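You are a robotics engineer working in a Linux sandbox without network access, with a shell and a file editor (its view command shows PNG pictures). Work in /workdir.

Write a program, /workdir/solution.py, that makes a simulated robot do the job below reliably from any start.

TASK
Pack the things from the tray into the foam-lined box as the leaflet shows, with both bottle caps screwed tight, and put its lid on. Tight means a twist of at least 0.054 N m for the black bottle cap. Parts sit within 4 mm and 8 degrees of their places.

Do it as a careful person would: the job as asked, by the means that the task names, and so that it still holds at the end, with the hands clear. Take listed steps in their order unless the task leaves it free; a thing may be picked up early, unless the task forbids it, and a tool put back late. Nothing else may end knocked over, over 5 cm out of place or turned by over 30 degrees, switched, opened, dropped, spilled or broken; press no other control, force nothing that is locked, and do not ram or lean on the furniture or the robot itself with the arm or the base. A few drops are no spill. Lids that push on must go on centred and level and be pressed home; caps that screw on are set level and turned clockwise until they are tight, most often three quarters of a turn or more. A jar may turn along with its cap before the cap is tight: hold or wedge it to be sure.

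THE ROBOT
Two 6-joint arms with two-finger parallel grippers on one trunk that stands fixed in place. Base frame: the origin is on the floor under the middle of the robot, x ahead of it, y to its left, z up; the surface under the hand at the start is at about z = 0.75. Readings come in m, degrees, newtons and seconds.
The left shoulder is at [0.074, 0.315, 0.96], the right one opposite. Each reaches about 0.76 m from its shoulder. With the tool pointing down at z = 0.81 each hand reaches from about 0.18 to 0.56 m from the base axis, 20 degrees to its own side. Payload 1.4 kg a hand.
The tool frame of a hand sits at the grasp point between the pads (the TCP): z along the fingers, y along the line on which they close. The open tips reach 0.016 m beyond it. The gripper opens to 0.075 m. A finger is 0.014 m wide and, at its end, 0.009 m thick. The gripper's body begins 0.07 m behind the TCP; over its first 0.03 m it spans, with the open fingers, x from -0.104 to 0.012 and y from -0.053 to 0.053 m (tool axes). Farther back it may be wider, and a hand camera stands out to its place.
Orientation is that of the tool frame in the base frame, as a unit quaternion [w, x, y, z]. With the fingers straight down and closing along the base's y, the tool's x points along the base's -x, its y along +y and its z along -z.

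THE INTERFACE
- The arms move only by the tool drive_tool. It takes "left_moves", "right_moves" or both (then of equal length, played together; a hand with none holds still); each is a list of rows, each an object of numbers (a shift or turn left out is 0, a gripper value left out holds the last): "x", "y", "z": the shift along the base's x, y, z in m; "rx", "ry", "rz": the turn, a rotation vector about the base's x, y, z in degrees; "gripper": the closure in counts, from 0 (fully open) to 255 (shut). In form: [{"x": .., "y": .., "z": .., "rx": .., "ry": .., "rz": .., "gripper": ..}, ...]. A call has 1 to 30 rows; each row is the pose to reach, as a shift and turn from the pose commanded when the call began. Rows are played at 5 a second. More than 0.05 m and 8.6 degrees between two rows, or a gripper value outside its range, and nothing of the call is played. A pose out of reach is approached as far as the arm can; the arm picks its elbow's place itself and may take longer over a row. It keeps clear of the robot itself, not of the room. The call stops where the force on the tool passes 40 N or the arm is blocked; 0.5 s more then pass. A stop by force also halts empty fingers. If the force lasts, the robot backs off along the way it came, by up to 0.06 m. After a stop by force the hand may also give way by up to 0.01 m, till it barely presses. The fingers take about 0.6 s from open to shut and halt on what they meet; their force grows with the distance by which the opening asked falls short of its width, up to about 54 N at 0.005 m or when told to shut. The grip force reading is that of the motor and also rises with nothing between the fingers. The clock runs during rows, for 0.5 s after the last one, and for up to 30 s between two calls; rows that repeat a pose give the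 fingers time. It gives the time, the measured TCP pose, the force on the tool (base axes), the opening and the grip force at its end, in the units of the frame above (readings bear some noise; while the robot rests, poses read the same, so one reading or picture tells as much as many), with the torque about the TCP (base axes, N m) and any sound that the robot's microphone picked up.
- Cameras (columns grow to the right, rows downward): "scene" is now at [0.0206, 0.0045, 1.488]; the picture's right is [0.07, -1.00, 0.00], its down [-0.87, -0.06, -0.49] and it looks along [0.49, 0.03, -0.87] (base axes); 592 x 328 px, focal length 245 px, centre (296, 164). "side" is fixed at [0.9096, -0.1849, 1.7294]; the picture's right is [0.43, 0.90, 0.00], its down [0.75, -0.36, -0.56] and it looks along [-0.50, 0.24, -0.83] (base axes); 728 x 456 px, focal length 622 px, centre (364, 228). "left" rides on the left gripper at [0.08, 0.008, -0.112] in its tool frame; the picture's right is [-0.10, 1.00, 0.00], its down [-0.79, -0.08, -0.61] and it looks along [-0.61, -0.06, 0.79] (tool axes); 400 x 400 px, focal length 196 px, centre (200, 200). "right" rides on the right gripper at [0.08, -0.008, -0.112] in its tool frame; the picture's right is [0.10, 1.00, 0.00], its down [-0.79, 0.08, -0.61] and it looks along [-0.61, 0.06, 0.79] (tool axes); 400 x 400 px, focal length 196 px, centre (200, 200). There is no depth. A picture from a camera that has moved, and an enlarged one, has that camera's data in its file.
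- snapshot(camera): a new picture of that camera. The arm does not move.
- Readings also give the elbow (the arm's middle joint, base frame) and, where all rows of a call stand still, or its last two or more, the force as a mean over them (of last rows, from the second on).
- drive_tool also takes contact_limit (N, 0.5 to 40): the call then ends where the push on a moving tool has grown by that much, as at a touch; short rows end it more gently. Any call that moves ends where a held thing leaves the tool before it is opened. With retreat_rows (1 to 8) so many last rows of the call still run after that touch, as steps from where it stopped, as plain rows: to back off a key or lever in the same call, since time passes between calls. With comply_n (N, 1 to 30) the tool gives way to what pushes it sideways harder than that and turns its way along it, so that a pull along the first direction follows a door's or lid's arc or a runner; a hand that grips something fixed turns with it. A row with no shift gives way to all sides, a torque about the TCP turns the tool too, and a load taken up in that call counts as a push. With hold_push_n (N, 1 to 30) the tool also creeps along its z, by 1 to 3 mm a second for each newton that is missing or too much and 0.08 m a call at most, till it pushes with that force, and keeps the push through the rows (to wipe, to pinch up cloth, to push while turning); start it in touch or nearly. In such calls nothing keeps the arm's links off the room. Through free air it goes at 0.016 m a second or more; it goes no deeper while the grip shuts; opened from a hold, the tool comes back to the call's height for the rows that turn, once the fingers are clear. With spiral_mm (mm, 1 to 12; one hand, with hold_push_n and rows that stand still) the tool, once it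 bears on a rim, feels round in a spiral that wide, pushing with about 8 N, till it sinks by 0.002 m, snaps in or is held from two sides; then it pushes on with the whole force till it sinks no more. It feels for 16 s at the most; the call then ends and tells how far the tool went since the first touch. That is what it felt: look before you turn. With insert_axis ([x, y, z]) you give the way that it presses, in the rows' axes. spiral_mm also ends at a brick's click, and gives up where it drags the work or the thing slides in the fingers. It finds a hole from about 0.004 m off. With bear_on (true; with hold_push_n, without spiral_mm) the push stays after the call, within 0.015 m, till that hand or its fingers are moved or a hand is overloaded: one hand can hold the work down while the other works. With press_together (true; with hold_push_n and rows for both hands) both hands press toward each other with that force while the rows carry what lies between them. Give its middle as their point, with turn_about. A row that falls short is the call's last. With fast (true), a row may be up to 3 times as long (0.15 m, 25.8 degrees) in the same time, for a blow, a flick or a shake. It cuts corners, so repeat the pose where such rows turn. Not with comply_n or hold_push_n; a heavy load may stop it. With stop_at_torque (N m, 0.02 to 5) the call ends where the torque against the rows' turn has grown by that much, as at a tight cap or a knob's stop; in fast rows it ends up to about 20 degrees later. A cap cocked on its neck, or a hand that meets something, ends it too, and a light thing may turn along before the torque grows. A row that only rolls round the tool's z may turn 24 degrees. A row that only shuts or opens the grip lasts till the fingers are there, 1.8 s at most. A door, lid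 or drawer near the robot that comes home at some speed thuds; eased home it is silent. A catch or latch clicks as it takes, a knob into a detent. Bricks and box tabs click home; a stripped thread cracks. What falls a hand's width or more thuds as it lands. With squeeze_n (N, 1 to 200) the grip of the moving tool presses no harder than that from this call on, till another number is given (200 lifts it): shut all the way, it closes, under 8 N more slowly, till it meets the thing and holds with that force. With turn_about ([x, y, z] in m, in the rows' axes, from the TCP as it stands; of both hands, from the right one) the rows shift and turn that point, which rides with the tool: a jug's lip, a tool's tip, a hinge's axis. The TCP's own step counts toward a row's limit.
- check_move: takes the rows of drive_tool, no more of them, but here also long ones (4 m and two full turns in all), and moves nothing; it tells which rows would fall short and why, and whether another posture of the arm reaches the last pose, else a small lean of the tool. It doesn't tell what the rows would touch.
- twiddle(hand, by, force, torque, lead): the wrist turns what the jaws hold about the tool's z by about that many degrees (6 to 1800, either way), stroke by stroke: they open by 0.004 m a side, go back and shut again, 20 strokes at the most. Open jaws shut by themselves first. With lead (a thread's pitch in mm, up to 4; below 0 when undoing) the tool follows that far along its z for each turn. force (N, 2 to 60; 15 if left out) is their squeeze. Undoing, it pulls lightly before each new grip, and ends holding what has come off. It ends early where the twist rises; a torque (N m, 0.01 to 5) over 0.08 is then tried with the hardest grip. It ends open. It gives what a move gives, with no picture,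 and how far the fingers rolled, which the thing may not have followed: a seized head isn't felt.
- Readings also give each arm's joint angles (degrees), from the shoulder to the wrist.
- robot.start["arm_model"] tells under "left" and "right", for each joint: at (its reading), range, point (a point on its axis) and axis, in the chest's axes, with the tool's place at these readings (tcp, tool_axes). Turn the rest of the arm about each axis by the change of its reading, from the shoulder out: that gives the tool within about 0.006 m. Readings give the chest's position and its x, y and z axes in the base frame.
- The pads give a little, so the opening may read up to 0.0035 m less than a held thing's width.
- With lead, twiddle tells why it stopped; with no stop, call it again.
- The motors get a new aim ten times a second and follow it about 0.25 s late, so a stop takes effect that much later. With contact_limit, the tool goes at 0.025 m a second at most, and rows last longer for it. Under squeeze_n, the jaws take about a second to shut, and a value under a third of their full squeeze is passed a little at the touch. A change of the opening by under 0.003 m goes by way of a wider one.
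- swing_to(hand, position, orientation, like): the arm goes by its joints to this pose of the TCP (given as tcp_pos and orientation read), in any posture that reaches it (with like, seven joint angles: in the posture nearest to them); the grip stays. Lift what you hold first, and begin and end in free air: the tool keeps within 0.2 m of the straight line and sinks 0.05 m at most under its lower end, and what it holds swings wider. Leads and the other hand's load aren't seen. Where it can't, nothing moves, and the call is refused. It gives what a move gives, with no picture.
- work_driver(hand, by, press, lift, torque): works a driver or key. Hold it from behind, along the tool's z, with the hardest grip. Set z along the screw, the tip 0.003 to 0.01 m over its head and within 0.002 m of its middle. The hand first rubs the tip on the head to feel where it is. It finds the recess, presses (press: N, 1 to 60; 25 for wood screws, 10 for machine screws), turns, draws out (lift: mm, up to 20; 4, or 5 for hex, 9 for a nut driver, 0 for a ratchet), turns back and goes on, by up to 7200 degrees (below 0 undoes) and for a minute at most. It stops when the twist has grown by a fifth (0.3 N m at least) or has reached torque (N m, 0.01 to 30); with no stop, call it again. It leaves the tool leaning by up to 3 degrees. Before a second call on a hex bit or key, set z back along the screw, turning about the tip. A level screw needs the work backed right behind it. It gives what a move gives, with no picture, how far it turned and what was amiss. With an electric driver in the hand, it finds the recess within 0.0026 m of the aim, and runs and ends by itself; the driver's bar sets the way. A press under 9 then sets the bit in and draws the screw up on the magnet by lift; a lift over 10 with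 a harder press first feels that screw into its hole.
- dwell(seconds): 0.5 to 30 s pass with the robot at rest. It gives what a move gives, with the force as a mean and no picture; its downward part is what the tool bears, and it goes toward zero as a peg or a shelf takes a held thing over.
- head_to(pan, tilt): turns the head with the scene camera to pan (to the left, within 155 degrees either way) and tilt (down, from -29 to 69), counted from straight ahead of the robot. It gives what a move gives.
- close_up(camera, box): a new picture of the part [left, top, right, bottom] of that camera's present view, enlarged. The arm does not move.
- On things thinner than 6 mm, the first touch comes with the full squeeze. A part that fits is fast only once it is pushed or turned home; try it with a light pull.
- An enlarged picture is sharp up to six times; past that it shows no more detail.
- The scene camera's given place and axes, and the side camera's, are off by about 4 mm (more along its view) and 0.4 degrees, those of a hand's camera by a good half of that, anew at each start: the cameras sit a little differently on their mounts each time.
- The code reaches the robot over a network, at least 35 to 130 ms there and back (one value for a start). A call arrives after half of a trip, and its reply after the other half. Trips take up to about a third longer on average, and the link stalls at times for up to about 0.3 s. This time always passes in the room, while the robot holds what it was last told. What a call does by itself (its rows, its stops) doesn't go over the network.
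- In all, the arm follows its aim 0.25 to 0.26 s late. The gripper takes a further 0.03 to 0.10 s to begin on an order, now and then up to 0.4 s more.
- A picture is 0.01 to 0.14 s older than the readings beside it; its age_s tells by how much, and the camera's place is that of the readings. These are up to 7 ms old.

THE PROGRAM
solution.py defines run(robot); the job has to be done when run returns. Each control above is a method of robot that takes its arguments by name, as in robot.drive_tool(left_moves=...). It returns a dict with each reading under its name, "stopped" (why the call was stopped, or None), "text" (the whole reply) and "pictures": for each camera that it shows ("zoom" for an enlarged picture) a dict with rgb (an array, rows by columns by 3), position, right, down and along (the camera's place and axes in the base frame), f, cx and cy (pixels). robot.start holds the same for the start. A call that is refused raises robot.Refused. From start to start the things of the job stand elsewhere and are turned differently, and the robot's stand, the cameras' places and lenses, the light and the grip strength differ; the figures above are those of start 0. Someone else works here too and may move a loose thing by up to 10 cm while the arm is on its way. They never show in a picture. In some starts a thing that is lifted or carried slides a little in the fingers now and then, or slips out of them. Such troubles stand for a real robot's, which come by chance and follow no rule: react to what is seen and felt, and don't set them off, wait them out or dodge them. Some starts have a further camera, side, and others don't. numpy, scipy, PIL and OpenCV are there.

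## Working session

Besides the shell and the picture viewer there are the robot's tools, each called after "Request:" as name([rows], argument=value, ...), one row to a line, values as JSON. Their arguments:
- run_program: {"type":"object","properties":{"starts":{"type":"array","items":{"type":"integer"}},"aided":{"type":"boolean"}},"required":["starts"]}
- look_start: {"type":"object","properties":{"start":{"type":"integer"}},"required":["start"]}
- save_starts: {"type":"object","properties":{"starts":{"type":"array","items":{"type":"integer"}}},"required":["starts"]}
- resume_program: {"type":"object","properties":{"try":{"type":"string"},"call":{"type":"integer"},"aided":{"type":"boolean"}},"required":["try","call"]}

Start 0 reads:
t: 0.0
left_tcp_pos: [0.2119, 0.5114, 0.9798]
left_orientation: [-0.004, -0.001, 1.0, 0.004]
left_ft_force: [0.4, -0.3, -0.7]
left_ft_torque: [0.0, 0.0, 0.04]
left_opening: 0.075
left_finger_force: 0.0
left_joint angles: [-46.8, 3.4, 0.0, 101.2, 75.4, 90.7, -46.8]
left_elbow: [0.0853, 0.3243, 1.223]
right_tcp_pos: [0.2727, -0.0158, 0.9797]
right_orientation: [0.0, -0.002, 1.0, 0.003]
right_ft_force: [-0.6, 0.3, -0.2]
right_ft_torque: [0.05, 0.01, -0.02]
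right_opening: 0.0749
right_finger_force: 0.0
right_joint angles: [47.9, 24.8, 0.0, 74.3, 80.7, 89.8, 47.7]
right_elbow: [0.1475, -0.203, 1.1985]
chest position: [-0.0, -0.0, 0.96]
chest axes: [[1.0, -0.0002, 0.0], [0.0002, 1.0, 0.0], [0.0, 0.0, 1.0]]
head pan, tilt: [3.8, 60.4]
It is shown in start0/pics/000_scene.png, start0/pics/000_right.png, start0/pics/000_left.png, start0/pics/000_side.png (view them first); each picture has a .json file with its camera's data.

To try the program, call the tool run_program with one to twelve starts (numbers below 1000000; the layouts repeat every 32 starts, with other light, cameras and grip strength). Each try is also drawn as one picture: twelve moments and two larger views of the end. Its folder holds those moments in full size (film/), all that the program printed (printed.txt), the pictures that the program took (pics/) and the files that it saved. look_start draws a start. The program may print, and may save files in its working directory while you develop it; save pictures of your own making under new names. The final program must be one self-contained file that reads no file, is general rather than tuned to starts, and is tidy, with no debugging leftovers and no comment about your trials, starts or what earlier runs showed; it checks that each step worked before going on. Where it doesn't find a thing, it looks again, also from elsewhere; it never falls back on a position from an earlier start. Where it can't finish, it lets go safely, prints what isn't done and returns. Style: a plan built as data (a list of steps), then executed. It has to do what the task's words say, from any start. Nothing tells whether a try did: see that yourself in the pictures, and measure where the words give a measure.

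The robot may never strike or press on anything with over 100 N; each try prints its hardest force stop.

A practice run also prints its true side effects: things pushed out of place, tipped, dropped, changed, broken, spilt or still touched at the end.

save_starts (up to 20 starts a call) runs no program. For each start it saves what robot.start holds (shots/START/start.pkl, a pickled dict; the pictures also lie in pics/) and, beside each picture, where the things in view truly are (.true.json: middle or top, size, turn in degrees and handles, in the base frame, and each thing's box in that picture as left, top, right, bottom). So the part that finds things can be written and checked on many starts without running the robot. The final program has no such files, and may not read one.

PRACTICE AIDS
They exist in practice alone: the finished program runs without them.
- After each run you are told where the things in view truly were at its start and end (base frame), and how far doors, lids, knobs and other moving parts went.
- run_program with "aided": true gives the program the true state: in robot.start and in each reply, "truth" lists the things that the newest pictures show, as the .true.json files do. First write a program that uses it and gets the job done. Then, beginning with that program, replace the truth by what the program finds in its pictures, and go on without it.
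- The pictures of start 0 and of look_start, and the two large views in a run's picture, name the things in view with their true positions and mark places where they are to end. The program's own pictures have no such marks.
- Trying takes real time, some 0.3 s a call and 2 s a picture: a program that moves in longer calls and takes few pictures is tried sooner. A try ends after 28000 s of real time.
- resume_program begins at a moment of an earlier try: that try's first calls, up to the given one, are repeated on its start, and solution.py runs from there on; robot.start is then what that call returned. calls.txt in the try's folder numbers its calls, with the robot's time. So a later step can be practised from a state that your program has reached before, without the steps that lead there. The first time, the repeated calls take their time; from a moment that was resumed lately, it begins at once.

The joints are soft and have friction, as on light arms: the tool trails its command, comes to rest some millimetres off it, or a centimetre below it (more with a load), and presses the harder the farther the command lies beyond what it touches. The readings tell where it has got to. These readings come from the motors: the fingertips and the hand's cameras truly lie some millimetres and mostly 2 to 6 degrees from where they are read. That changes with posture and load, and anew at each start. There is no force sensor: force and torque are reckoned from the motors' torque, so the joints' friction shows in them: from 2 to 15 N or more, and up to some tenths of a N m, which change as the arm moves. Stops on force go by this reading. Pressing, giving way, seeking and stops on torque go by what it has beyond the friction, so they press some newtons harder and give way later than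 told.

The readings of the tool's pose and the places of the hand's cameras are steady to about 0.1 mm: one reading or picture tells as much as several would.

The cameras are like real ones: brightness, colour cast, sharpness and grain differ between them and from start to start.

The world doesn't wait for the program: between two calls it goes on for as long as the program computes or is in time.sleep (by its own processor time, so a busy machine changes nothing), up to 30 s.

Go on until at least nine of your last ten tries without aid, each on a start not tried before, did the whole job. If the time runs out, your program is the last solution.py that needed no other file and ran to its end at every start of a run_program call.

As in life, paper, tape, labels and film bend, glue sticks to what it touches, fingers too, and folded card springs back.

```bash
cd /workdir; ls -laR . | head -50; cat start0/pics/*.json; nproc; free -g; python3 -V
```

```text
.:
total 16
drwxr-xr-x  4 agent agent 4096 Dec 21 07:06 .
drwxr-xr-x 22 root  root  4096 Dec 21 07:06 ..
drwxr-xr-x  2 agent agent 4096 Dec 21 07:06 pics
drwxr-xr-x  3 agent agent 4096 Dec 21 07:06 start0

./pics:
total 8
drwxr-xr-x 2 agent agent 4096 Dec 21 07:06 .
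drwxr-xr-x 4 agent agent 4096 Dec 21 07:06 ..

./start0:
total 12
drwxr-xr-x 3 agent agent 4096 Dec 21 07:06 .
drwxr-xr-x 4 agent agent 4096 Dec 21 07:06 ..
drwxr-xr-x 2 agent agent 4096 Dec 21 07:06 pics

./start0/pics:
total 1196
drwxr-xr-x 2 agent agent   4096 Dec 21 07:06 .
drwxr-xr-x 3 agent agent   4096 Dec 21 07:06 ..
-rw-r--r-- 1 agent agent    198 Jan  1  1970 000_left.json
-rw-r--r-- 1 agent agent 223590 Jan  1  1970 000_left.png
-rw-r--r-- 1 agent agent    195 Jan  1  1970 000_right.json
-rw-r--r-- 1 agent agent 218086 Jan  1  1970 000_right.png
-rw-r--r-- 1 agent agent    196 Jan  1  1970 000_scene.json
-rw-r--r-- 1 agent agent 279873 Jan  1  1970 000_scene.png
-rw-r--r-- 1 agent agent    197 Jan  1  1970 000_side.json
-rw-r--r-- 1 agent agent 467475 Jan  1  1970 000_side.png
{"position": [0.1336, 0.5183, 1.0926], "right": [0.0967, 0.9953, 0.0095], "down": [0.7924, -0.0827, 0.6045], "along": [0.6024, -0.051, -0.7965], "f": 195.7, "cx": 200.0, "cy": 200.0, "age_s": 0.025}{"position": [0.1928, -0.0234, 1.0923], "right": [-0.1, 0.9949, 0.0061], "down": [0.7868, 0.0754, 0.6126], "along": [0.609, 0.0661, -0.7904], "f": 195.7, "cx": 200.0, "cy": 200.0, "age_s": 0.019}{"position": [0.0206, 0.0045, 1.488], "right": [0.0663, -0.9978, 0.0], "down": [-0.8677, -0.0576, -0.4938], "along": [0.4927, 0.0327, -0.8696], "f": 245.1, "cx": 296.0, "cy": 164.0, "age_s": 0.04}{"position": [0.9096, -0.1849, 1.7294], "right": [0.4289, 0.9033, 0.0], "down": [0.7507, -0.3565, -0.5562], "along": [-0.5024, 0.2386, -0.831], "f": 622.2, "cx": 364.0, "cy": 228.0, "age_s": 0.024}2
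               total        used        free      shared  buff/cache   available
Mem:               3           0           3           0           0           3
Swap:              0           0           0
Python 3.13.15
```

View /workdir/start0/pics/000_scene.png

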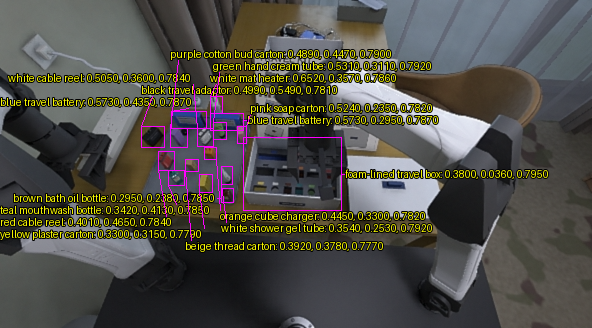

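View /workdir/start0/pics/000_side.png

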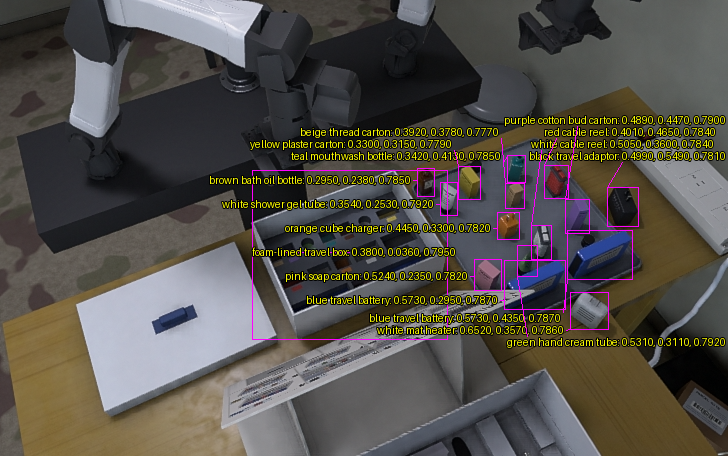

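View /workdir/start0/pics/000_right.png

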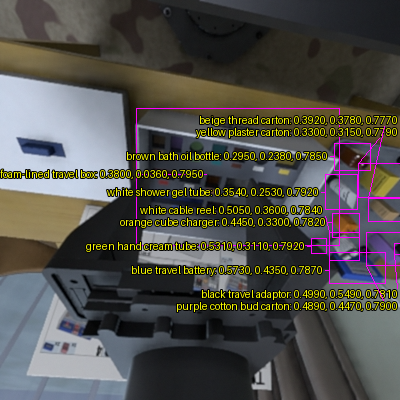

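View /workdir/start0/pics/000_left.png

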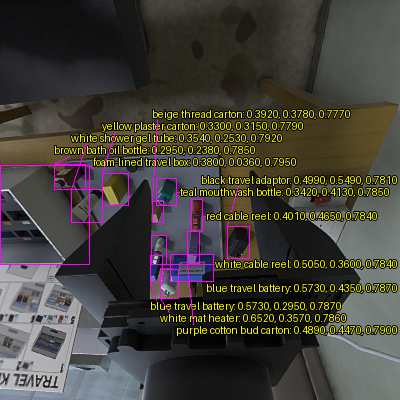

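Request:
save_starts(starts=[0,1,2,3,4,5,6,7,8,9,10,11,12,13,14,15])

```text
shots/0: start.pkl, pics/000_scene.true.json, pics/000_right.true.json, pics/000_left.true.json, pics/000_side.true.json
shots/1: start.pkl, pics/000_scene.true.json, pics/000_right.true.json, pics/000_left.true.json, pics/000_side.true.json
shots/2: start.pkl, pics/000_scene.true.json, pics/000_right.true.json, pics/000_left.true.json, pics/000_side.true.json
shots/3: start.pkl, pics/000_scene.true.json, pics/000_right.true.json, pics/000_left.true.json, pics/000_side.true.json
shots/4: start.pkl, pics/000_scene.true.json, pics/000_right.true.json, pics/000_left.true.json, pics/000_side.true.json
shots/5: start.pkl, pics/000_scene.true.json, pics/000_right.true.json, pics/000_left.true.json, pics/000_side.true.json
shots/6: start.pkl, pics/000_scene.true.json, pics/000_right.true.json, pics/000_left.true.json, pics/000_side.true.json
shots/7: start.pkl, pics/000_scene.true.json, pics/000_right.true.json, pics/000_left.true.json, pics/000_side.true.json
shots/8: start.pkl, pics/000_scene.true.json, pics/000_right.true.json, pics/000_left.true.json, pics/000_side.true.json
shots/9: start.pkl, pics/000_scene.true.json, pics/000_right.true.json, pics/000_left.true.json, pics/000_side.true.json
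shots/10: start.pkl, pics/000_scene.true.json, pics/000_right.true.json, pics/000_left.true.json, pics/000_side.true.json
shots/11: start.pkl, pics/000_scene.true.json, pics/000_right.true.json, pics/000_left.true.json, pics/000_side.true.json
shots/12: start.pkl, pics/000_scene.true.json, pics/000_right.true.json, pics/000_left.true.json, pics/000_side.true.json
shots/13: start.pkl, pics/000_scene.true.json, pics/000_right.true.json, pics/000_left.true.json, pics/000_side.true.json
shots/14: start.pkl, pics/000_scene.true.json, pics/000_right.true.json, pics/000_left.true.json, pics/000_side.true.json
shots/15: start.pkl, pics/000_scene.true.json, pics/000_right.true.json, pics/000_left.true.json, pics/000_side.true.json
```

Request:
look_start(start=1)

```text
t: 0.0
left_tcp_pos: [0.2435, 0.4896, 0.9778]
left_orientation: [0.001, -0.001, 1.0, 0.005]
left_ft_force: [1.0, 0.5, 0.2]
left_ft_torque: [-0.01, -0.02, -0.01]
left_opening: 0.0748
left_finger_force: 0.2
left_joint angles: [-39.6, 4.8, 0.0, 100.1, 74.6, 90.4, -39.5]
left_elbow: [0.0905, 0.3289, 1.2219]
right_tcp_pos: [0.2624, -0.0702, 0.9798]
right_orientation: [-0.004, -0.002, 1.0, -0.008]
right_ft_force: [-0.5, 0.2, -0.1]
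right_ft_torque: [0.01, 0.04, 0.02]
right_opening: 0.075
right_finger_force: 0.1
right_joint angles: [43.2, 15.1, 0.0, 87.5, 78.3, 90.4, 43.0]
right_elbow: [0.1246, -0.2407, 1.2144]
chest position: [-0.0, 0.0, 0.96]
chest axes: [[1.0, 0.0, 0.0], [0.0, 1.0, 0.0], [0.0, 0.0, 1.0]]
head pan, tilt: [4.9, 59.8]
pictures: runs/002_start1/pics/000_scene.png, runs/002_start1/pics/000_right.png, runs/002_start1/pics/000_left.png, runs/002_start1/pics/000_side.png
```

Request:
save_starts(starts=[16,17,18,19,20,21,22,23,24,25,26,27,28,29,30,31])

```text
shots/16: start.pkl, pics/000_scene.true.json, pics/000_right.true.json, pics/000_left.true.json, pics/000_side.true.json
shots/17: start.pkl, pics/000_scene.true.json, pics/000_right.true.json, pics/000_left.true.json, pics/000_side.true.json
shots/18: start.pkl, pics/000_scene.true.json, pics/000_right.true.json, pics/000_left.true.json, pics/000_side.true.json
shots/19: start.pkl, pics/000_scene.true.json, pics/000_right.true.json, pics/000_left.true.json, pics/000_side.true.json
shots/20: start.pkl, pics/000_scene.true.json, pics/000_right.true.json, pics/000_left.true.json, pics/000_side.true.json
shots/21: start.pkl, pics/000_scene.true.json, pics/000_right.true.json, pics/000_left.true.json, pics/000_side.true.json
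shots/22: start.pkl, pics/000_scene.true.json, pics/000_right.true.json, pics/000_left.true.json, pics/000_side.true.json
shots/23: start.pkl, pics/000_scene.true.json, pics/000_right.true.json, pics/000_left.true.json, pics/000_side.true.json
shots/24: start.pkl, pics/000_scene.true.json, pics/000_right.true.json, pics/000_left.true.json, pics/000_side.true.json
shots/25: start.pkl, pics/000_scene.true.json, pics/000_right.true.json, pics/000_left.true.json, pics/000_side.true.json
shots/26: start.pkl, pics/000_scene.true.json, pics/000_right.true.json, pics/000_left.true.json, pics/000_side.true.json
shots/27: start.pkl, pics/000_scene.true.json, pics/000_right.true.json, pics/000_left.true.json, pics/000_side.true.json
shots/28: start.pkl, pics/000_scene.true.json, pics/000_right.true.json, pics/000_left.true.json, pics/000_side.true.json
shots/29: start.pkl, pics/000_scene.true.json, pics/000_right.true.json, pics/000_left.true.json, pics/000_side.true.json
shots/30: start.pkl, pics/000_scene.true.json, pics/000_right.true.json, pics/000_left.true.json, pics/000_side.true.json
shots/31: start.pkl, pics/000_scene.true.json, pics/000_right.true.json, pics/000_left.true.json, pics/000_side.true.json
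```

```bash
cd /workdir; ls shots/0 shots/0/pics; python3 -c "
import json
d=json.load(open('shots/0/pics/000_scene.true.json'))
print(json.dumps(d)[:12000])
import pickle
s=pickle.load(open('shots/0/start.pkl','rb'))
for k,v in s.items():
    if k!='pictures': print(k,':',v)
print({k:{a:(b.shape if a=='rgb' else b) for a,b in v.items()} for k,v in s['pictures'].items()})
"; pip list 2>/dev/null; which gcc g++ cc
```

```text
shots/0:
pics
start.pkl

shots/0/pics:
000_left.json
000_left.png
000_left.true.json
000_right.json
000_right.png
000_right.true.json
000_scene.json
000_scene.png
000_scene.true.json
000_side.json
000_side.png
000_side.true.json
{"time_s": 0.0, "things": [{"name": "foam-lined travel box", "centre": [0.38, 0.036, 0.795], "size": [0.276, 0.196, 0.09], "yaw": -90.0, "tilt": 0, "foot_top_z": [0.75, 0.84], "box": [243, 137, 341, 210]}, {"name": "brown bath oil bottle", "centre": [0.295, 0.238, 0.785], "size": [0.024, 0.024, 0.063], "yaw": 89.0, "tilt": 0, "foot_top_z": [0.754, 0.817], "box": [221, 188, 233, 202]}, {"name": "teal mouthwash bottle", "centre": [0.342, 0.413, 0.785], "size": [0.024, 0.024, 0.063], "yaw": 140.0, "tilt": 0, "foot_top_z": [0.754, 0.817], "box": [168, 170, 184, 185]}, {"name": "blue travel battery", "centre": [0.573, 0.435, 0.787], "size": [0.103, 0.023, 0.066], "yaw": -90.0, "tilt": 0, "foot_top_z": [0.754, 0.82], "box": [171, 111, 206, 128]}, {"name": "blue travel battery", "centre": [0.573, 0.295, 0.787], "size": [0.103, 0.023, 0.066], "yaw": -90.0, "tilt": 0, "foot_top_z": [0.754, 0.82], "box": [210, 113, 243, 130]}, {"name": "pink soap carton", "centre": [0.524, 0.235, 0.782], "size": [0.034, 0.02, 0.056], "yaw": -162.0, "tilt": 0, "foot_top_z": [0.754, 0.81], "box": [237, 126, 246, 143]}, {"name": "black travel adaptor",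 "centre": [0.499, 0.549, 0.781], "size": [0.06, 0.03, 0.062], "yaw": 159.0, "tilt": 0, "foot_top_z": [0.75, 0.812], "box": [141, 126, 164, 147]}, {"name": "white mat heater", "centre": [0.652, 0.357, 0.786], "size": [0.05, 0.027, 0.072], "yaw": -157.0, "tilt": 0, "foot_top_z": [0.75, 0.822], "box": [210, 96, 222, 113]}, {"name": "orange cube charger", "centre": [0.445, 0.33, 0.782], "size": [0.027, 0.027, 0.056], "yaw": -90.0, "tilt": 0, "foot_top_z": [0.754, 0.81], "box": [204, 147, 216, 159]}, {"name": "white cable reel", "centre": [0.505, 0.36, 0.784], "size": [0.038, 0.018, 0.06], "yaw": -24.0, "tilt": 0, "foot_top_z": [0.754, 0.814], "box": [197, 128, 213, 146]}, {"name": "red cable reel", "centre": [0.401, 0.465, 0.784], "size": [0.038, 0.018, 0.06], "yaw": -5.0, "tilt": 0, "foot_top_z": [0.754, 0.814], "box": [158, 151, 174, 170]}, {"name": "white shower gel tube", "centre": [0.354, 0.253, 0.792], "size": [0.03, 0.022, 0.076], "yaw": -157.0, "tilt": 0, "foot_top_z": [0.754, 0.83], "box": [221, 166, 232, 184]}, {"name": "green hand cream tube", "centre": [0.531, 0.311, 0.792], "size": [0.03, 0.022, 0.076], "yaw": -69.0, "tilt": 0, "foot_top_z": [0.754, 0.83], "box": [213, 122, 226, 139]}, {"name": "yellow plaster carton", "centre": [0.33, 0.315, 0.779], "size": [0.04, 0.018, 0.05], "yaw": -179.0, "tilt": 0, "foot_top_z": [0.754, 0.804], "box": [199, 174, 212, 192]}, {"name": "purple cotton bud carton", "centre": [0.489, 0.447, 0.79], "size": [0.018, 0.026, 0.072], "yaw": -107.0, "tilt": 0, "foot_top_z": [0.754, 0.826], "box": [170, 128, 187, 147]}, {"name": "beige thread carton", "centre": [0.392, 0.378, 0.777], "size": [0.02, 0.02, 0.046], "yaw": -1.0, "tilt": 0, "foot_top_z": [0.754, 0.8], "box": [185, 159, 198, 171]}]}
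stopped : None
text : t: 0.0
left_tcp_pos: [0.2119, 0.5114, 0.9798]
left_orientation: [-0.004, -0.001, 1.0, 0.004]
left_ft_force: [0.4, -0.3, -0.7]
left_ft_torque: [0.0, 0.0, 0.04]
left_opening: 0.075
left_finger_force: 0.0
left_joint angles: [-46.8, 3.4, 0.0, 101.2, 75.4, 90.7, -46.8]
left_elbow: [0.0853, 0.3243, 1.223]
right_tcp_pos: [0.2727, -0.0158, 0.9797]
right_orientation: [0.0, -0.002, 1.0, 0.003]
right_ft_force: [-0.6, 0.3, -0.2]
right_ft_torque: [0.05, 0.01, -0.02]
right_opening: 0.0749
right_finger_force: 0.0
right_joint angles: [47.9, 24.8, 0.0, 74.3, 80.7, 89.8, 47.7]
right_elbow: [0.1475, -0.203, 1.1985]
chest position: [-0.0, -0.0, 0.96]
chest axes: [[1.0, -0.0002, 0.0], [0.0002, 1.0, 0.0], [0.0, 0.0, 1.0]]
head pan, tilt: [3.8, 60.4]
t : 0.0
left_tcp_pos : [0.2119, 0.5114, 0.9798]
left_orientation : [-0.004, -0.001, 1.0, 0.004]
left_ft_force : [0.4, -0.3, -0.7]
left_ft_torque : [0.0, 0.0, 0.04]
left_opening : 0.075
left_finger_force : 0.0
left_joint angles : [-46.8, 3.4, 0.0, 101.2, 75.4, 90.7, -46.8]
left_elbow : [0.0853, 0.3243, 1.223]
right_tcp_pos : [0.2727, -0.0158, 0.9797]
right_orientation : [0.0, -0.002, 1.0, 0.003]
right_ft_force : [-0.6, 0.3, -0.2]
right_ft_torque : [0.05, 0.01, -0.02]
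right_opening : 0.0749
right_finger_force : 0.0
right_joint angles : [47.9, 24.8, 0.0, 74.3, 80.7, 89.8, 47.7]
right_elbow : [0.1475, -0.203, 1.1985]
chest position : [-0.0, -0.0, 0.96]
chest axes : [[1.0, -0.0002, 0.0], [0.0002, 1.0, 0.0], [0.0, 0.0, 1.0]]
head pan, tilt : [3.8, 60.4]
arm_model : {'left': {'at': [-46.82, 3.43, 0.0, 101.16, 75.36, 90.7, -46.75], 'range': [[-148.0, 173.0], [-88.0, 118.0], [0.0, 0.0], [2.0, 175.0], [-88.0, 88.0], [2.0, 178.0], [-118.0, 118.0]], 'point': [[0.06, 0.3, -0.0409], [0.0737, 0.3146, 0.0], [0.0737, 0.3146, 0.0], [0.0845, 0.3261, 0.2635], [0.2571, 0.51, 0.2599], [0.2842, 0.5389, 0.1859], [0.2568, 0.5104, 0.1506]], 'axis': [[0.0, 0.0, -1.0], [-0.7292, 0.6843, 0.0], [0.0, 0.0, 0.0], [-0.7292, 0.6843, 0.0], [-0.7292, 0.6843, 0.0], [0.6843, 0.7292, 0.0008], [0.0084, -0.0089, 0.9999]], 'slides': [False, False, False, False, False, False, False], 'tcp': [0.2117, 0.5115, 0.0199], 'tool_axes': [[-1.0, -0.0012, 0.0083], [-0.0011, 1.0, 0.0089], [-0.0084, 0.0089, -0.9999]]}, 'right': {'at': [47.88, 24.85, 0.0, 74.27, 80.67, 89.82, 47.69], 'range': [[-148.0, 173.0], [-88.0, 118.0], [0.0, 0.0], [2.0, 175.0], [-88.0, 88.0], [2.0, 178.0], [-118.0, 118.0]], 'point': [[0.06, -0.3, -0.0409], [0.0734, -0.2851, 0.0], [0.0734, -0.2851, 0.0], [0.1478, -0.2029, 0.2396], [0.3164, -0.0164, 0.26], [0.3431, 0.0131, 0.1861], [0.3166, -0.016, 0.1507]], 'axis': [[0.0, 0.0, 1.0], [-0.7417, 0.6707, 0.0], [0.0, 0.0, 0.0], [-0.7417, 0.6707, 0.0], [-0.7417, 0.6707, 0.0], [-0.6707, -0.7417, -0.0036], [0.0001, 0.0048, -1.0]], 'slides': [False, False, False, False, False, False, False], 'tcp': [0.2726, -0.0155, 0.0197], 'tool_axes': [[-1.0, -0.0032, -0.0001], [-0.0032, 1.0, 0.0048], [0.0001, 0.0048, -1.0]]}}
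{'scene': {'position': array([0.0206, 0.0045, 1.488 ]), 'right': array([ 0.0663, -0.9978,  0.    ]), 'down': array([-0.8677, -0.0576, -0.4938]), 'along': array([ 0.4927,  0.0327, -0.8696]), 'f': 245.1, 'cx': 296.0, 'cy': 164.0, 'age_s': 0.04, 'rgb': (328, 592, 3)}, 'right': {'position': array([ 0.1928, -0.0234,  1.0923]), 'right': array([-0.1   ,  0.9949,  0.0061]), 'down': array([0.7868, 0.0754, 0.6126]), 'along': array([ 0.609 ,  0.0661, -0.7904]), 'f': 195.7, 'cx': 200.0, 'cy': 200.0, 'age_s': 0.019, 'rgb': (400, 400, 3)}, 'left': {'position': array([0.1336, 0.5183, 1.0926]), 'right': array([0.0967, 0.9953, 0.0095]), 'down': array([ 0.7924, -0.0827,  0.6045]), 'along': array([ 0.6024, -0.051 , -0.7965]), 'f': 195.7, 'cx': 200.0, 'cy': 200.0, 'age_s': 0.025, 'rgb': (400, 400, 3)}, 'side': {'position': array([ 0.9096, -0.1849,  1.7294]), 'right': array([0.4289, 0.9033, 0.    ]), 'down': array([ 0.7507, -0.3565, -0.5562]), 'along': array([-0.5024,  0.2386, -0.831 ]), 'f': 622.2, 'cx': 364.0, 'cy': 228.0, 'age_s': 0.024, 'rgb': (456, 728, 3)}}which: no gcc in (/usr/local/sbin:/usr/local/bin:/usr/sbin:/usr/bin:/sbin:/bin)
which: no g++ in (/usr/local/sbin:/usr/local/bin:/usr/sbin:/usr/bin:/sbin:/bin)
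which: no cc in (/usr/local/sbin:/usr/local/bin:/usr/sbin:/usr/bin:/sbin:/bin)
```

```bash
cd /workdir; mkdir -p v; cat > mont.py <<'E'
import pickle,numpy as np,sys
from PIL import Image, ImageDraw
def mont(ims,cols,name,labels=None):
    w=max(i.shape[1] for i in ims);h=max(i.shape[0] for i in ims)
    rows=(len(ims)+cols-1)//cols
    M=Image.new('RGB',(w*cols,h*rows))
    d=ImageDraw.Draw(M)
    for k,i in enumerate(ims):
        M.paste(Image.fromarray(i),((k%cols)*w,(k//cols)*h))
        if labels: d.text(((k%cols)*w+3,(k//cols)*h+3),str(labels[k]),fill=(255,255,0))
    M.save(name)
if __name__=='__main__':
    S=[pickle.load(open(f'shots/{i}/start.pkl','rb')) for i in range(32)]
    for i,s in enumerate(S):
        p=s['pictures']['scene'];q=s['pictures']['side']
        print(i,p['rgb'].shape,p['position'],p['along'],p['f'],'|',q['rgb'].shape,q['position'])
    for a in range(0,32,8):
        mont([s['pictures']['scene']['rgb'] for s in S[a:a+8]],3,f'v/scene{a}.png',range(a,a+8))
        mont([s['pictures']['side']['rgb'] for s in S[a:a+8]],3,f'v/side{a}.png',range(a,a+8))
E
python3 mont.py
```

```text
0 (328, 592, 3) [0.0206 0.0045 1.488 ] [ 0.4927  0.0327 -0.8696] 245.1 | (456, 728, 3) [ 0.9096 -0.1849  1.7294]
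1 (328, 592, 3) [0.0212 0.0058 1.4887] [ 0.501   0.0427 -0.8644] 197.4 | (456, 728, 3) [ 1.1071 -0.3048  1.5819]
2 (328, 592, 3) [1.1117 0.2979 1.6849] [-0.5922 -0.2544 -0.7646] 410.8 | (456, 728, 3) [-0.5299 -1.3201  1.6249]
3 (328, 592, 3) [0.8537 0.4586 1.6698] [-0.3408 -0.4667 -0.8161] 346.6 | (456, 728, 3) [0.0941 0.4924 1.6698]
4 (328, 592, 3) [0.6754 0.6111 1.6542] [-0.2893 -0.5321 -0.7957] 376.3 | (456, 728, 3) [-0.1082 -0.8311  1.255 ]
5 (328, 592, 3) [0.0384 0.3875 1.7208] [ 0.387  -0.3529 -0.8519] 360.2 | (456, 728, 3) [0.7606 0.513  1.7264]
6 (328, 592, 3) [0.8775 0.6511 1.5787] [-0.4372 -0.5228 -0.7318] 349.7 | (456, 728, 3) [ 0.0413 -0.9438  1.1311]
7 (328, 592, 3) [0.8488 0.608  1.5445] [-0.4105 -0.5198 -0.7492] 324.9 | (456, 728, 3) [0.0337 0.013  1.832 ]
8 (328, 592, 3) [0.974  0.5861 1.5997] [-0.5314 -0.3913 -0.7514] 348.0 | (456, 728, 3) [-0.7929 -1.8259  1.5064]
9 (328, 592, 3) [ 0.9375 -0.3392  1.6855] [-0.554   0.2583 -0.7914] 406.6 | (456, 728, 3) [-1.009  -2.3027  1.9705]
10 (328, 592, 3) [ 0.0189 -0.0181  1.4886] [ 0.4828 -0.1349 -0.8653] 197.1 | (456, 728, 3) [0.5972 0.537  1.7014]
11 (328, 592, 3) [ 1.1468 -0.1593  1.692 ] [-0.6603 -0.0097 -0.7509] 450.6 | (456, 728, 3) [-0.1007  0.5026  2.0324]
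12 (328, 592, 3) [0.8516 0.5857 1.5085] [-0.5102 -0.5554 -0.6567] 404.0 | (456, 728, 3) [-0.095  -0.9098  1.152 ]
13 (328, 592, 3) [0.9229 0.6445 1.4312] [-0.5977 -0.5338 -0.5981] 406.6 | (456, 728, 3) [ 0.073  -0.1421  1.8557]
14 (328, 592, 3) [ 1.0537 -0.0576  1.6194] [-0.6986  0.0203 -0.7152] 438.8 | (456, 728, 3) [ 0.0332 -0.2308  1.8432]
15 (328, 592, 3) [0.8819 0.4669 1.6423] [-0.4987 -0.3865 -0.7759] 376.8 | (456, 728, 3) [-0.58   -1.3216  1.5048]
16 (328, 592, 3) [0.0603 0.4797 1.747 ] [ 0.3475 -0.282  -0.8943] 373.0 | (456, 728, 3) [0.8728 0.4791 1.748 ]
17 (328, 592, 3) [0.9545 0.1117 1.7608] [-0.5432 -0.1275 -0.8298] 410.8 | (456, 728, 3) [-0.658  -1.3831  1.4792]
18 (328, 592, 3) [ 0.025  -0.0044  1.4926] [ 0.5501 -0.0344 -0.8344] 229.2 | (456, 728, 3) [ 1.219  -0.201   1.5052]
19 (328, 592, 3) [0.6304 0.5578 1.7342] [-0.2364 -0.3917 -0.8892] 320.8 | (456, 728, 3) [-0.0922 -0.6829  2.0093]
20 (328, 592, 3) [0.3976 0.6933 1.7129] [ 0.037  -0.4992 -0.8657] 325.1 | (456, 728, 3) [ 0.2362 -0.7102  1.5447]
21 (328, 592, 3) [0.4916 0.7463 1.5696] [-0.1626 -0.6283 -0.7608] 380.4 | (456, 728, 3) [ 0.0632 -0.8818  1.2221]
22 (328, 592, 3) [0.7063 0.5693 1.6507] [-0.4015 -0.4108 -0.8186] 364.6 | (456, 728, 3) [-1.309  -1.9654  2.0248]
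23 (328, 592, 3) [0.9681 0.5555 2.005 ] [-0.3876 -0.3719 -0.8435] 450.6 | (456, 728, 3) [-0.3523 -0.7663  2.3228]
24 (328, 592, 3) [0.3746 0.6401 1.7075] [ 0.0962 -0.4935 -0.8644] 370.9 | (456, 728, 3) [-0.0455 -0.6042  1.9829]
25 (328, 592, 3) [ 1.0252 -0.3634  1.5905] [-0.6053  0.3313 -0.7238] 435.4 | (456, 728, 3) [ 0.0539 -0.1008  1.8504]
26 (328, 592, 3) [ 1.0585 -0.4014  1.5386] [-0.7071  0.2883 -0.6457] 450.6 | (456, 728, 3) [ 0.028  -0.9706  1.1477]
27 (328, 592, 3) [0.813  0.454  1.6933] [-0.3913 -0.3723 -0.8416] 332.1 | (456, 728, 3) [ 0.0182 -0.1029  1.8778]
28 (328, 592, 3) [1.1202 0.1251 1.6659] [-0.6547 -0.019  -0.7556] 422.9 | (456, 728, 3) [-0.2148 -0.6127  1.9172]
29 (328, 592, 3) [0.6922 0.5632 1.7411] [-0.2246 -0.4081 -0.8849] 316.6 | (456, 728, 3) [-0.3143 -0.8235  2.3273]
30 (328, 592, 3) [0.7666 0.7002 1.6067] [-0.3487 -0.5593 -0.7521] 382.0 | (456, 728, 3) [ 0.0939 -1.2463  1.3253]
31 (328, 592, 3) [ 1.0556 -0.0921  1.695 ] [-0.6624 -0.0287 -0.7486] 446.1 | (456, 728, 3) [ 0.0191 -1.0963  1.2107]
```

View /workdir/v/scene0.png

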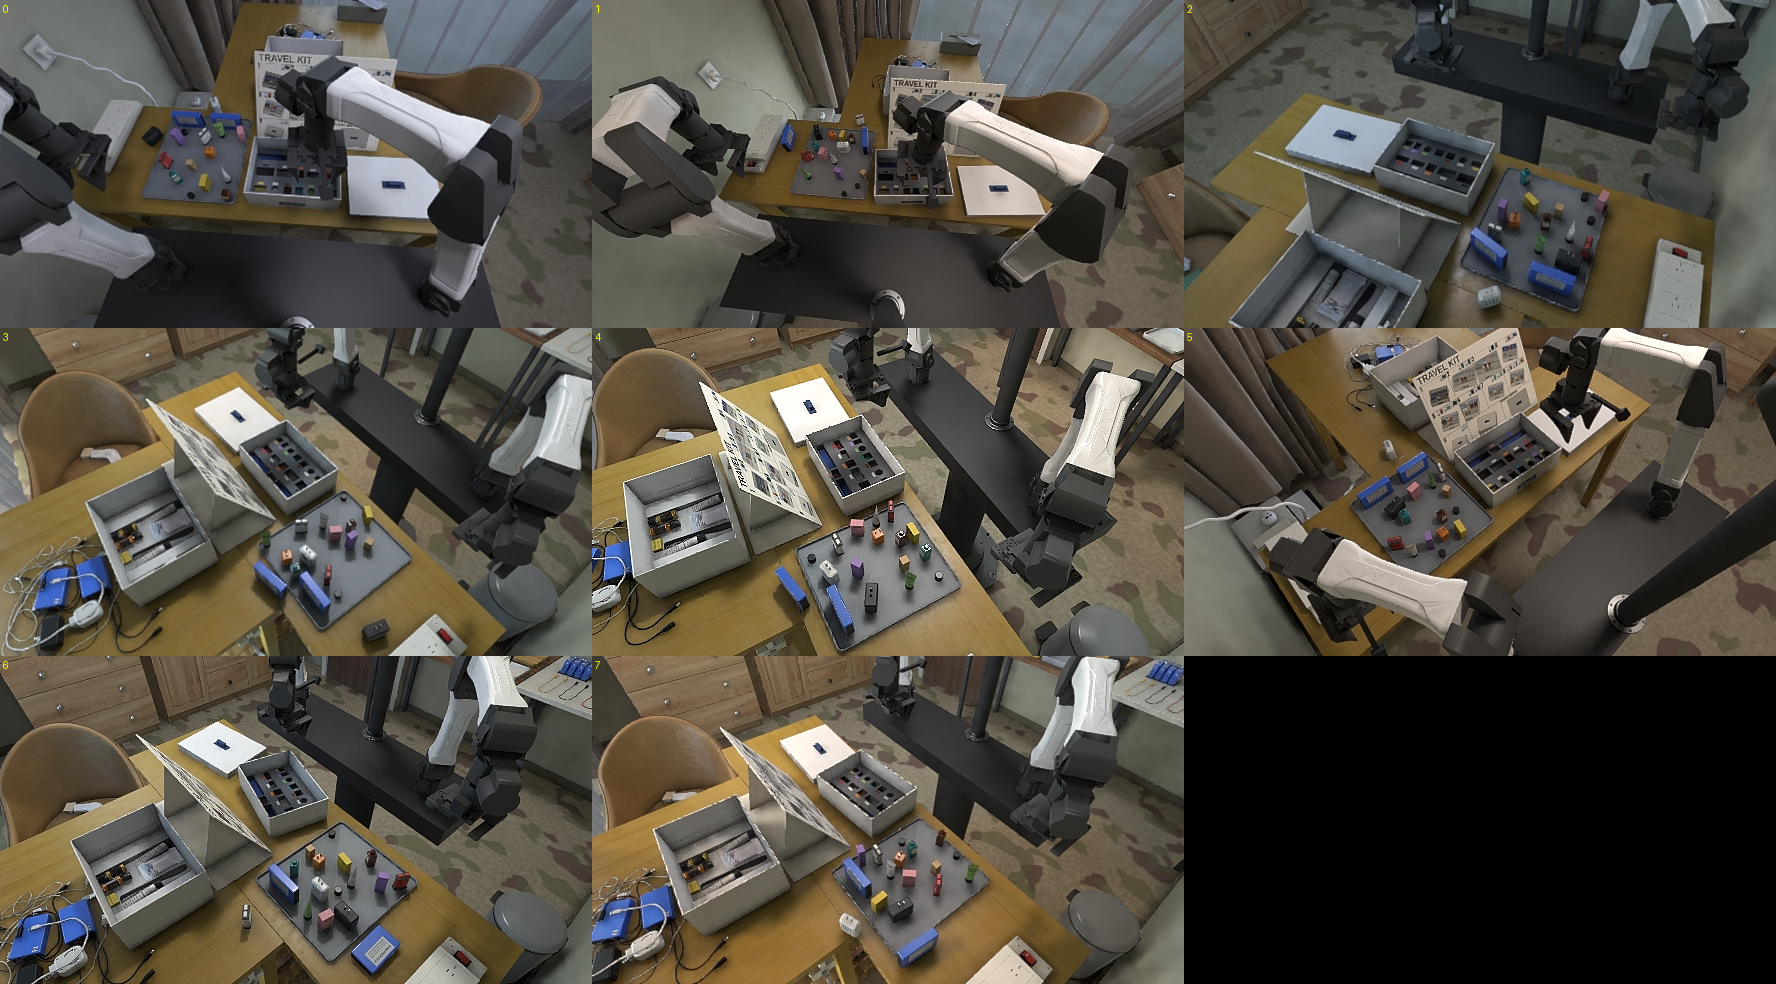

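View /workdir/v/side0.png

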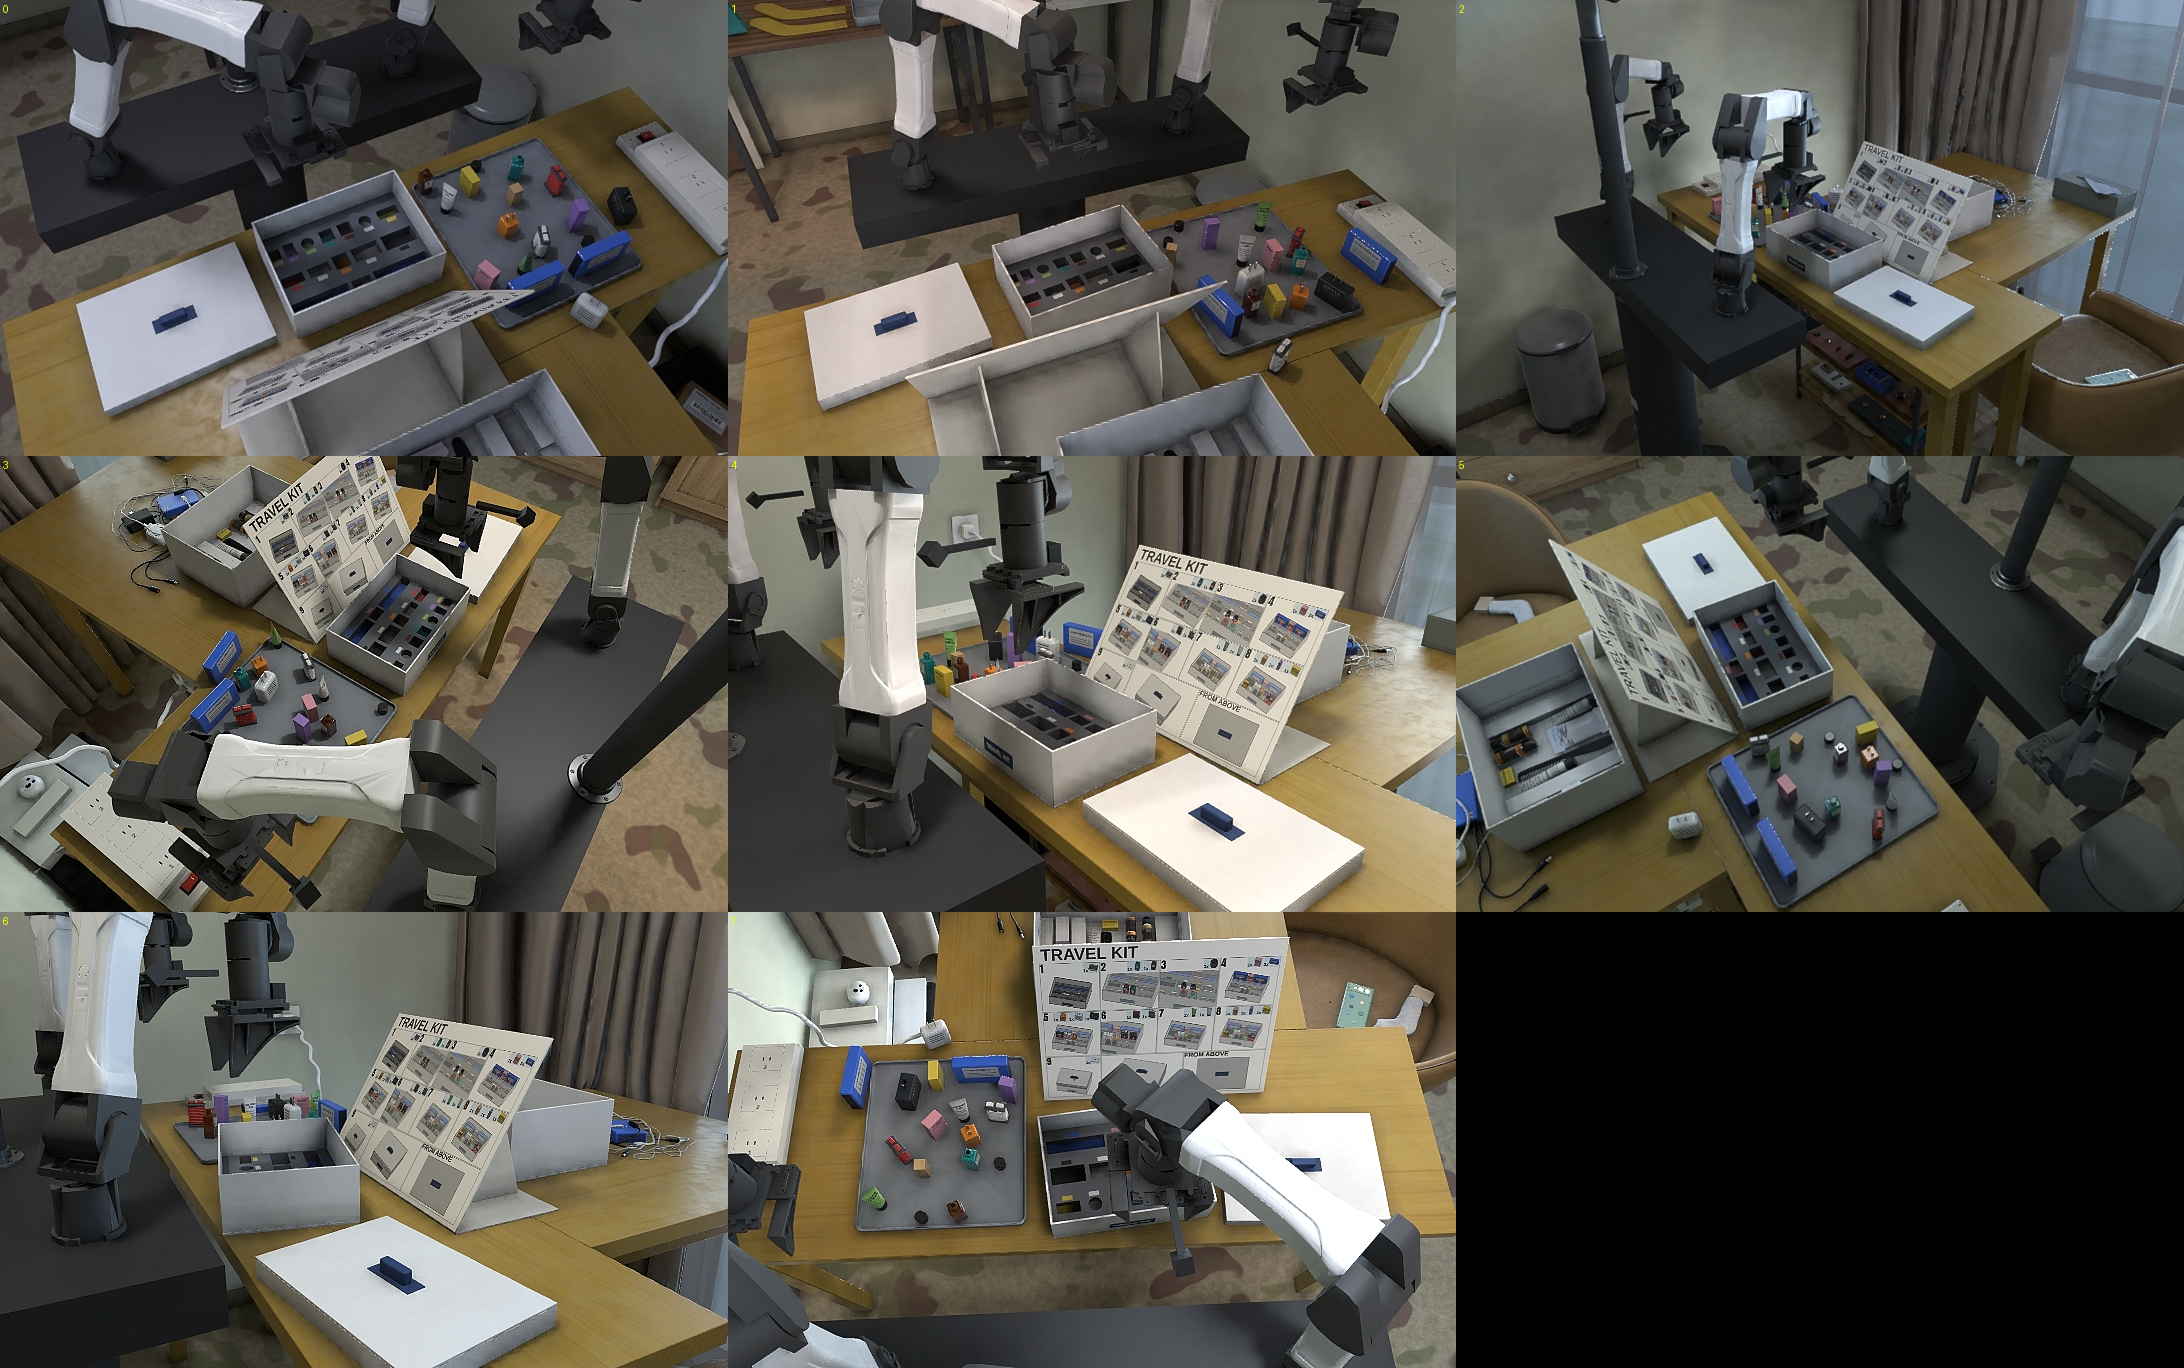

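```bash
cd /workdir; cat > solution.py <<'E'
import numpy as np
from PIL import Image
def run(robot):
    s=robot.start
    # move right arm aside
    rows=[dict(y=-0.04*i,z=0.005*i) for i in range(1,9)]
    r=robot.drive_tool(right_moves=rows)
    print(r['text']); print(r['pictures'].keys())
    r=robot.snapshot(camera='side')
    print(r['text'])
    for b in [(300,20,430,110),(430,20,560,110),(300,100,430,190),(430,100,560,190),(300,20,570,190),(300,190,500,330),(110,100,310,330)]:
        r=robot.close_up(camera='side',box=list(b))
        print(r['text'],{k:(v['rgb'].shape,v['f'],v['cx'],v['cy']) for k,v in r['pictures'].items()})
    for b in [(305,45,370,95),(370,45,435,95),(430,40,495,90),(495,40,560,90),(305,92,370,142),(370,92,435,142),(430,92,495,142),(490,92,555,142),(305,135,370,185),(370,135,435,185),(440,135,530,185)]:
        r=robot.close_up(camera='side',box=list(b))
        print(r['text'],{k:(v['rgb'].shape,v['f'],v['cx'],v['cy']) for k,v in r['pictures'].items()})
E
```

```text
(no output)
```

Request:
run_program(starts=[7], aided=true)

```text
start 7: the program ran to its end; ended at 3 s after 20 calls; force stops 0; side effects: none; picture: runs/004_start7/film.png
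truly, at the start (base frame, m): foam-lined travel box middle [0.413, -0.06, 0.795], turned -84.0 degrees; brown bath oil bottle middle [0.348, 0.232, 0.785], turned -157.0 degrees; teal mouthwash bottle middle [0.443, 0.21, 0.785], turned -14.0 degrees; blue travel battery middle [0.618, 0.433, 0.783], turned -5.0 degrees; blue travel battery middle [0.623, 0.195, 0.787], turned -90.0 degrees; pink soap carton middle [0.513, 0.279, 0.782], turned 138.0 degrees; black travel adaptor middle [0.587, 0.334, 0.785], turned -8.0 degrees; white mat heater middle [0.71, 0.29, 0.786], turned -68.0 degrees; orange cube charger middle [0.492, 0.214, 0.782], turned 22.0 degrees; white cable reel middle [0.535, 0.166, 0.784], turned 80.0 degrees; red cable reel middle [0.466, 0.341, 0.784], turned 43.0 degrees; white shower gel tube middle [0.538, 0.231, 0.792], turned 106.0 degrees; green hand cream tube middle [0.373, 0.373, 0.792], turned 141.0 degrees; yellow plaster carton middle [0.617, 0.284, 0.779], turned 3.0 degrees; purple cotton bud carton middle [0.575, 0.144, 0.79], turned -18.0 degrees; beige thread carton middle [0.431, 0.298, 0.777], turned -90.0 degrees
truly, at the end (base frame, m): foam-lined travel box middle [0.413, -0.06, 0.795], turned -84.0 degrees; brown bath oil bottle middle [0.348, 0.232, 0.785], turned -157.0 degrees; teal mouthwash bottle middle [0.443, 0.21, 0.785], turned -14.0 degrees; blue travel battery middle [0.618, 0.433, 0.783], turned -5.0 degrees; blue travel battery middle [0.623, 0.195, 0.787], turned -90.0 degrees; pink soap carton middle [0.513, 0.279, 0.782], turned 138.0 degrees; black travel adaptor middle [0.587, 0.334, 0.785], turned -8.0 degrees; white mat heater middle [0.71, 0.29, 0.786], turned -68.0 degrees; orange cube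 charger middle [0.492, 0.214, 0.782], turned 22.0 degrees; white cable reel middle [0.535, 0.166, 0.784], turned 80.0 degrees; red cable reel middle [0.466, 0.341, 0.784], turned 43.0 degrees; white shower gel tube middle [0.538, 0.231, 0.792], turned 106.0 degrees; green hand cream tube middle [0.373, 0.373, 0.792], turned 141.0 degrees; yellow plaster carton middle [0.617, 0.284, 0.779], turned 3.0 degrees; purple cotton bud carton middle [0.575, 0.144, 0.79], turned -18.0 degrees; beige thread carton middle [0.431, 0.298, 0.777], turned -90.0 degrees
-0.02, 0.0]
left_opening: 0.0749
left_finger_force: 0.0
left_joint angles: [-38.5, 4.7, 0.0, 101.7, 73.7, 90.6, -38.8]
left_elbow: [0.0912, 0.3271, 1.2228]
right_tcp_pos: [0.2598, -0.2257, 1.0343]
right_orientation: [0.001, -0.001, 1.0, 0.0]
right_ft_force: [1.6, 0.8, 0.6]
right_ft_torque: [0.01, -0.02, -0.02]
right_opening: 0.0752
right_finger_force: 0.0
right_joint angles: [17.0, -2.7, 0.0, 94.8, 87.8, 90.0, 16.9]
right_elbow: [0.0662, -0.2962, 1.2253]
right hand out of reach, approached as far as the arm can: row 4 (row 4: joint 4 at its end (1 is at the shoulder); short by 0.02 m and 0.0 degrees)
right joints allow a turn about the tool's z of: [40.0, -80.0]
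chest position: [-0.0, -0.0, 0.9601]
chest axes: [[1.0, 0.0, 0.0], [0.0, 1.0, 0.0], [0.0, 0.0, 1.0]]
dict_keys([])
taken
5.07 times; it has an f, cx and cy of its own {'zoom': ((456, 728, 3), 3173.9, 358.9, 1053.9)}
5.07 times; it has an f, cx and cy of its own {'zoom': ((456, 728, 3), 3173.9, -299.7, 1053.9)}
5.07 times; it has an f, cx and cy of its own {'zoom': ((456, 728, 3), 3173.9, 358.9, 648.5)}
5.07 times; it has an f, cx and cy of its own {'zoom': ((456, 728, 3), 3173.9, -299.7, 648.5)}
2.68 times; it has an f, cx and cy of its own {'zoom': ((456, 728, 3), 1680.3, 173.6, 557.9)}
3.26 times; it has an f, cx and cy of its own {'zoom': ((456, 728, 3), 2040.4, 246.7, 123.8)}
1.98 times; it has an f, cx and cy of its own {'zoom': ((456, 728, 3), 1242.0, 669.3, 253.8)}
9.12 times; it has an f, cx and cy of its own {'zoom': ((456, 728, 3), 5713.0, 605.7, 1669.0)}
9.12 times; it has an f, cx and cy of its own {'zoom': ((456, 728, 3), 5713.0, 12.9, 1669.0)}
9.12 times; it has an f, cx and cy of its own {'zoom': ((456, 728, 3), 5713.0, -534.3, 1714.6)}
9.12 times; it has an f, cx and cy of its own {'zoom': ((456, 728, 3), 5713.0, -1127.1, 1714.6)}
9.12 times; it has an f, cx and cy of its own {'zoom': ((456, 728, 3), 5713.0, 605.7, 1240.3)}
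9.12 times; it has an f, cx and cy of its own {'zoom': ((456, 728, 3), 5713.0, 12.9, 1240.3)}
9.12 times; it has an f, cx and cy of its own {'zoom': ((456, 728, 3), 5713.0, -534.3, 1240.3)}
9.12 times; it has an f, cx and cy of its own {'zoom': ((456, 728, 3), 5713.0, -1081.5, 1240.3)}
9.12 times; it has an f, cx and cy of its own {'zoom': ((456, 728, 3), 5713.0, 605.7, 848.2)}
9.12 times; it has an f, cx and cy of its own {'zoom': ((456, 728, 3), 5713.0, 12.9, 848.2)}
8.09 times; it has an f, cx and cy of its own {'zoom': ((456, 728, 3), 5067.1, -614.8, 778.0)}
```

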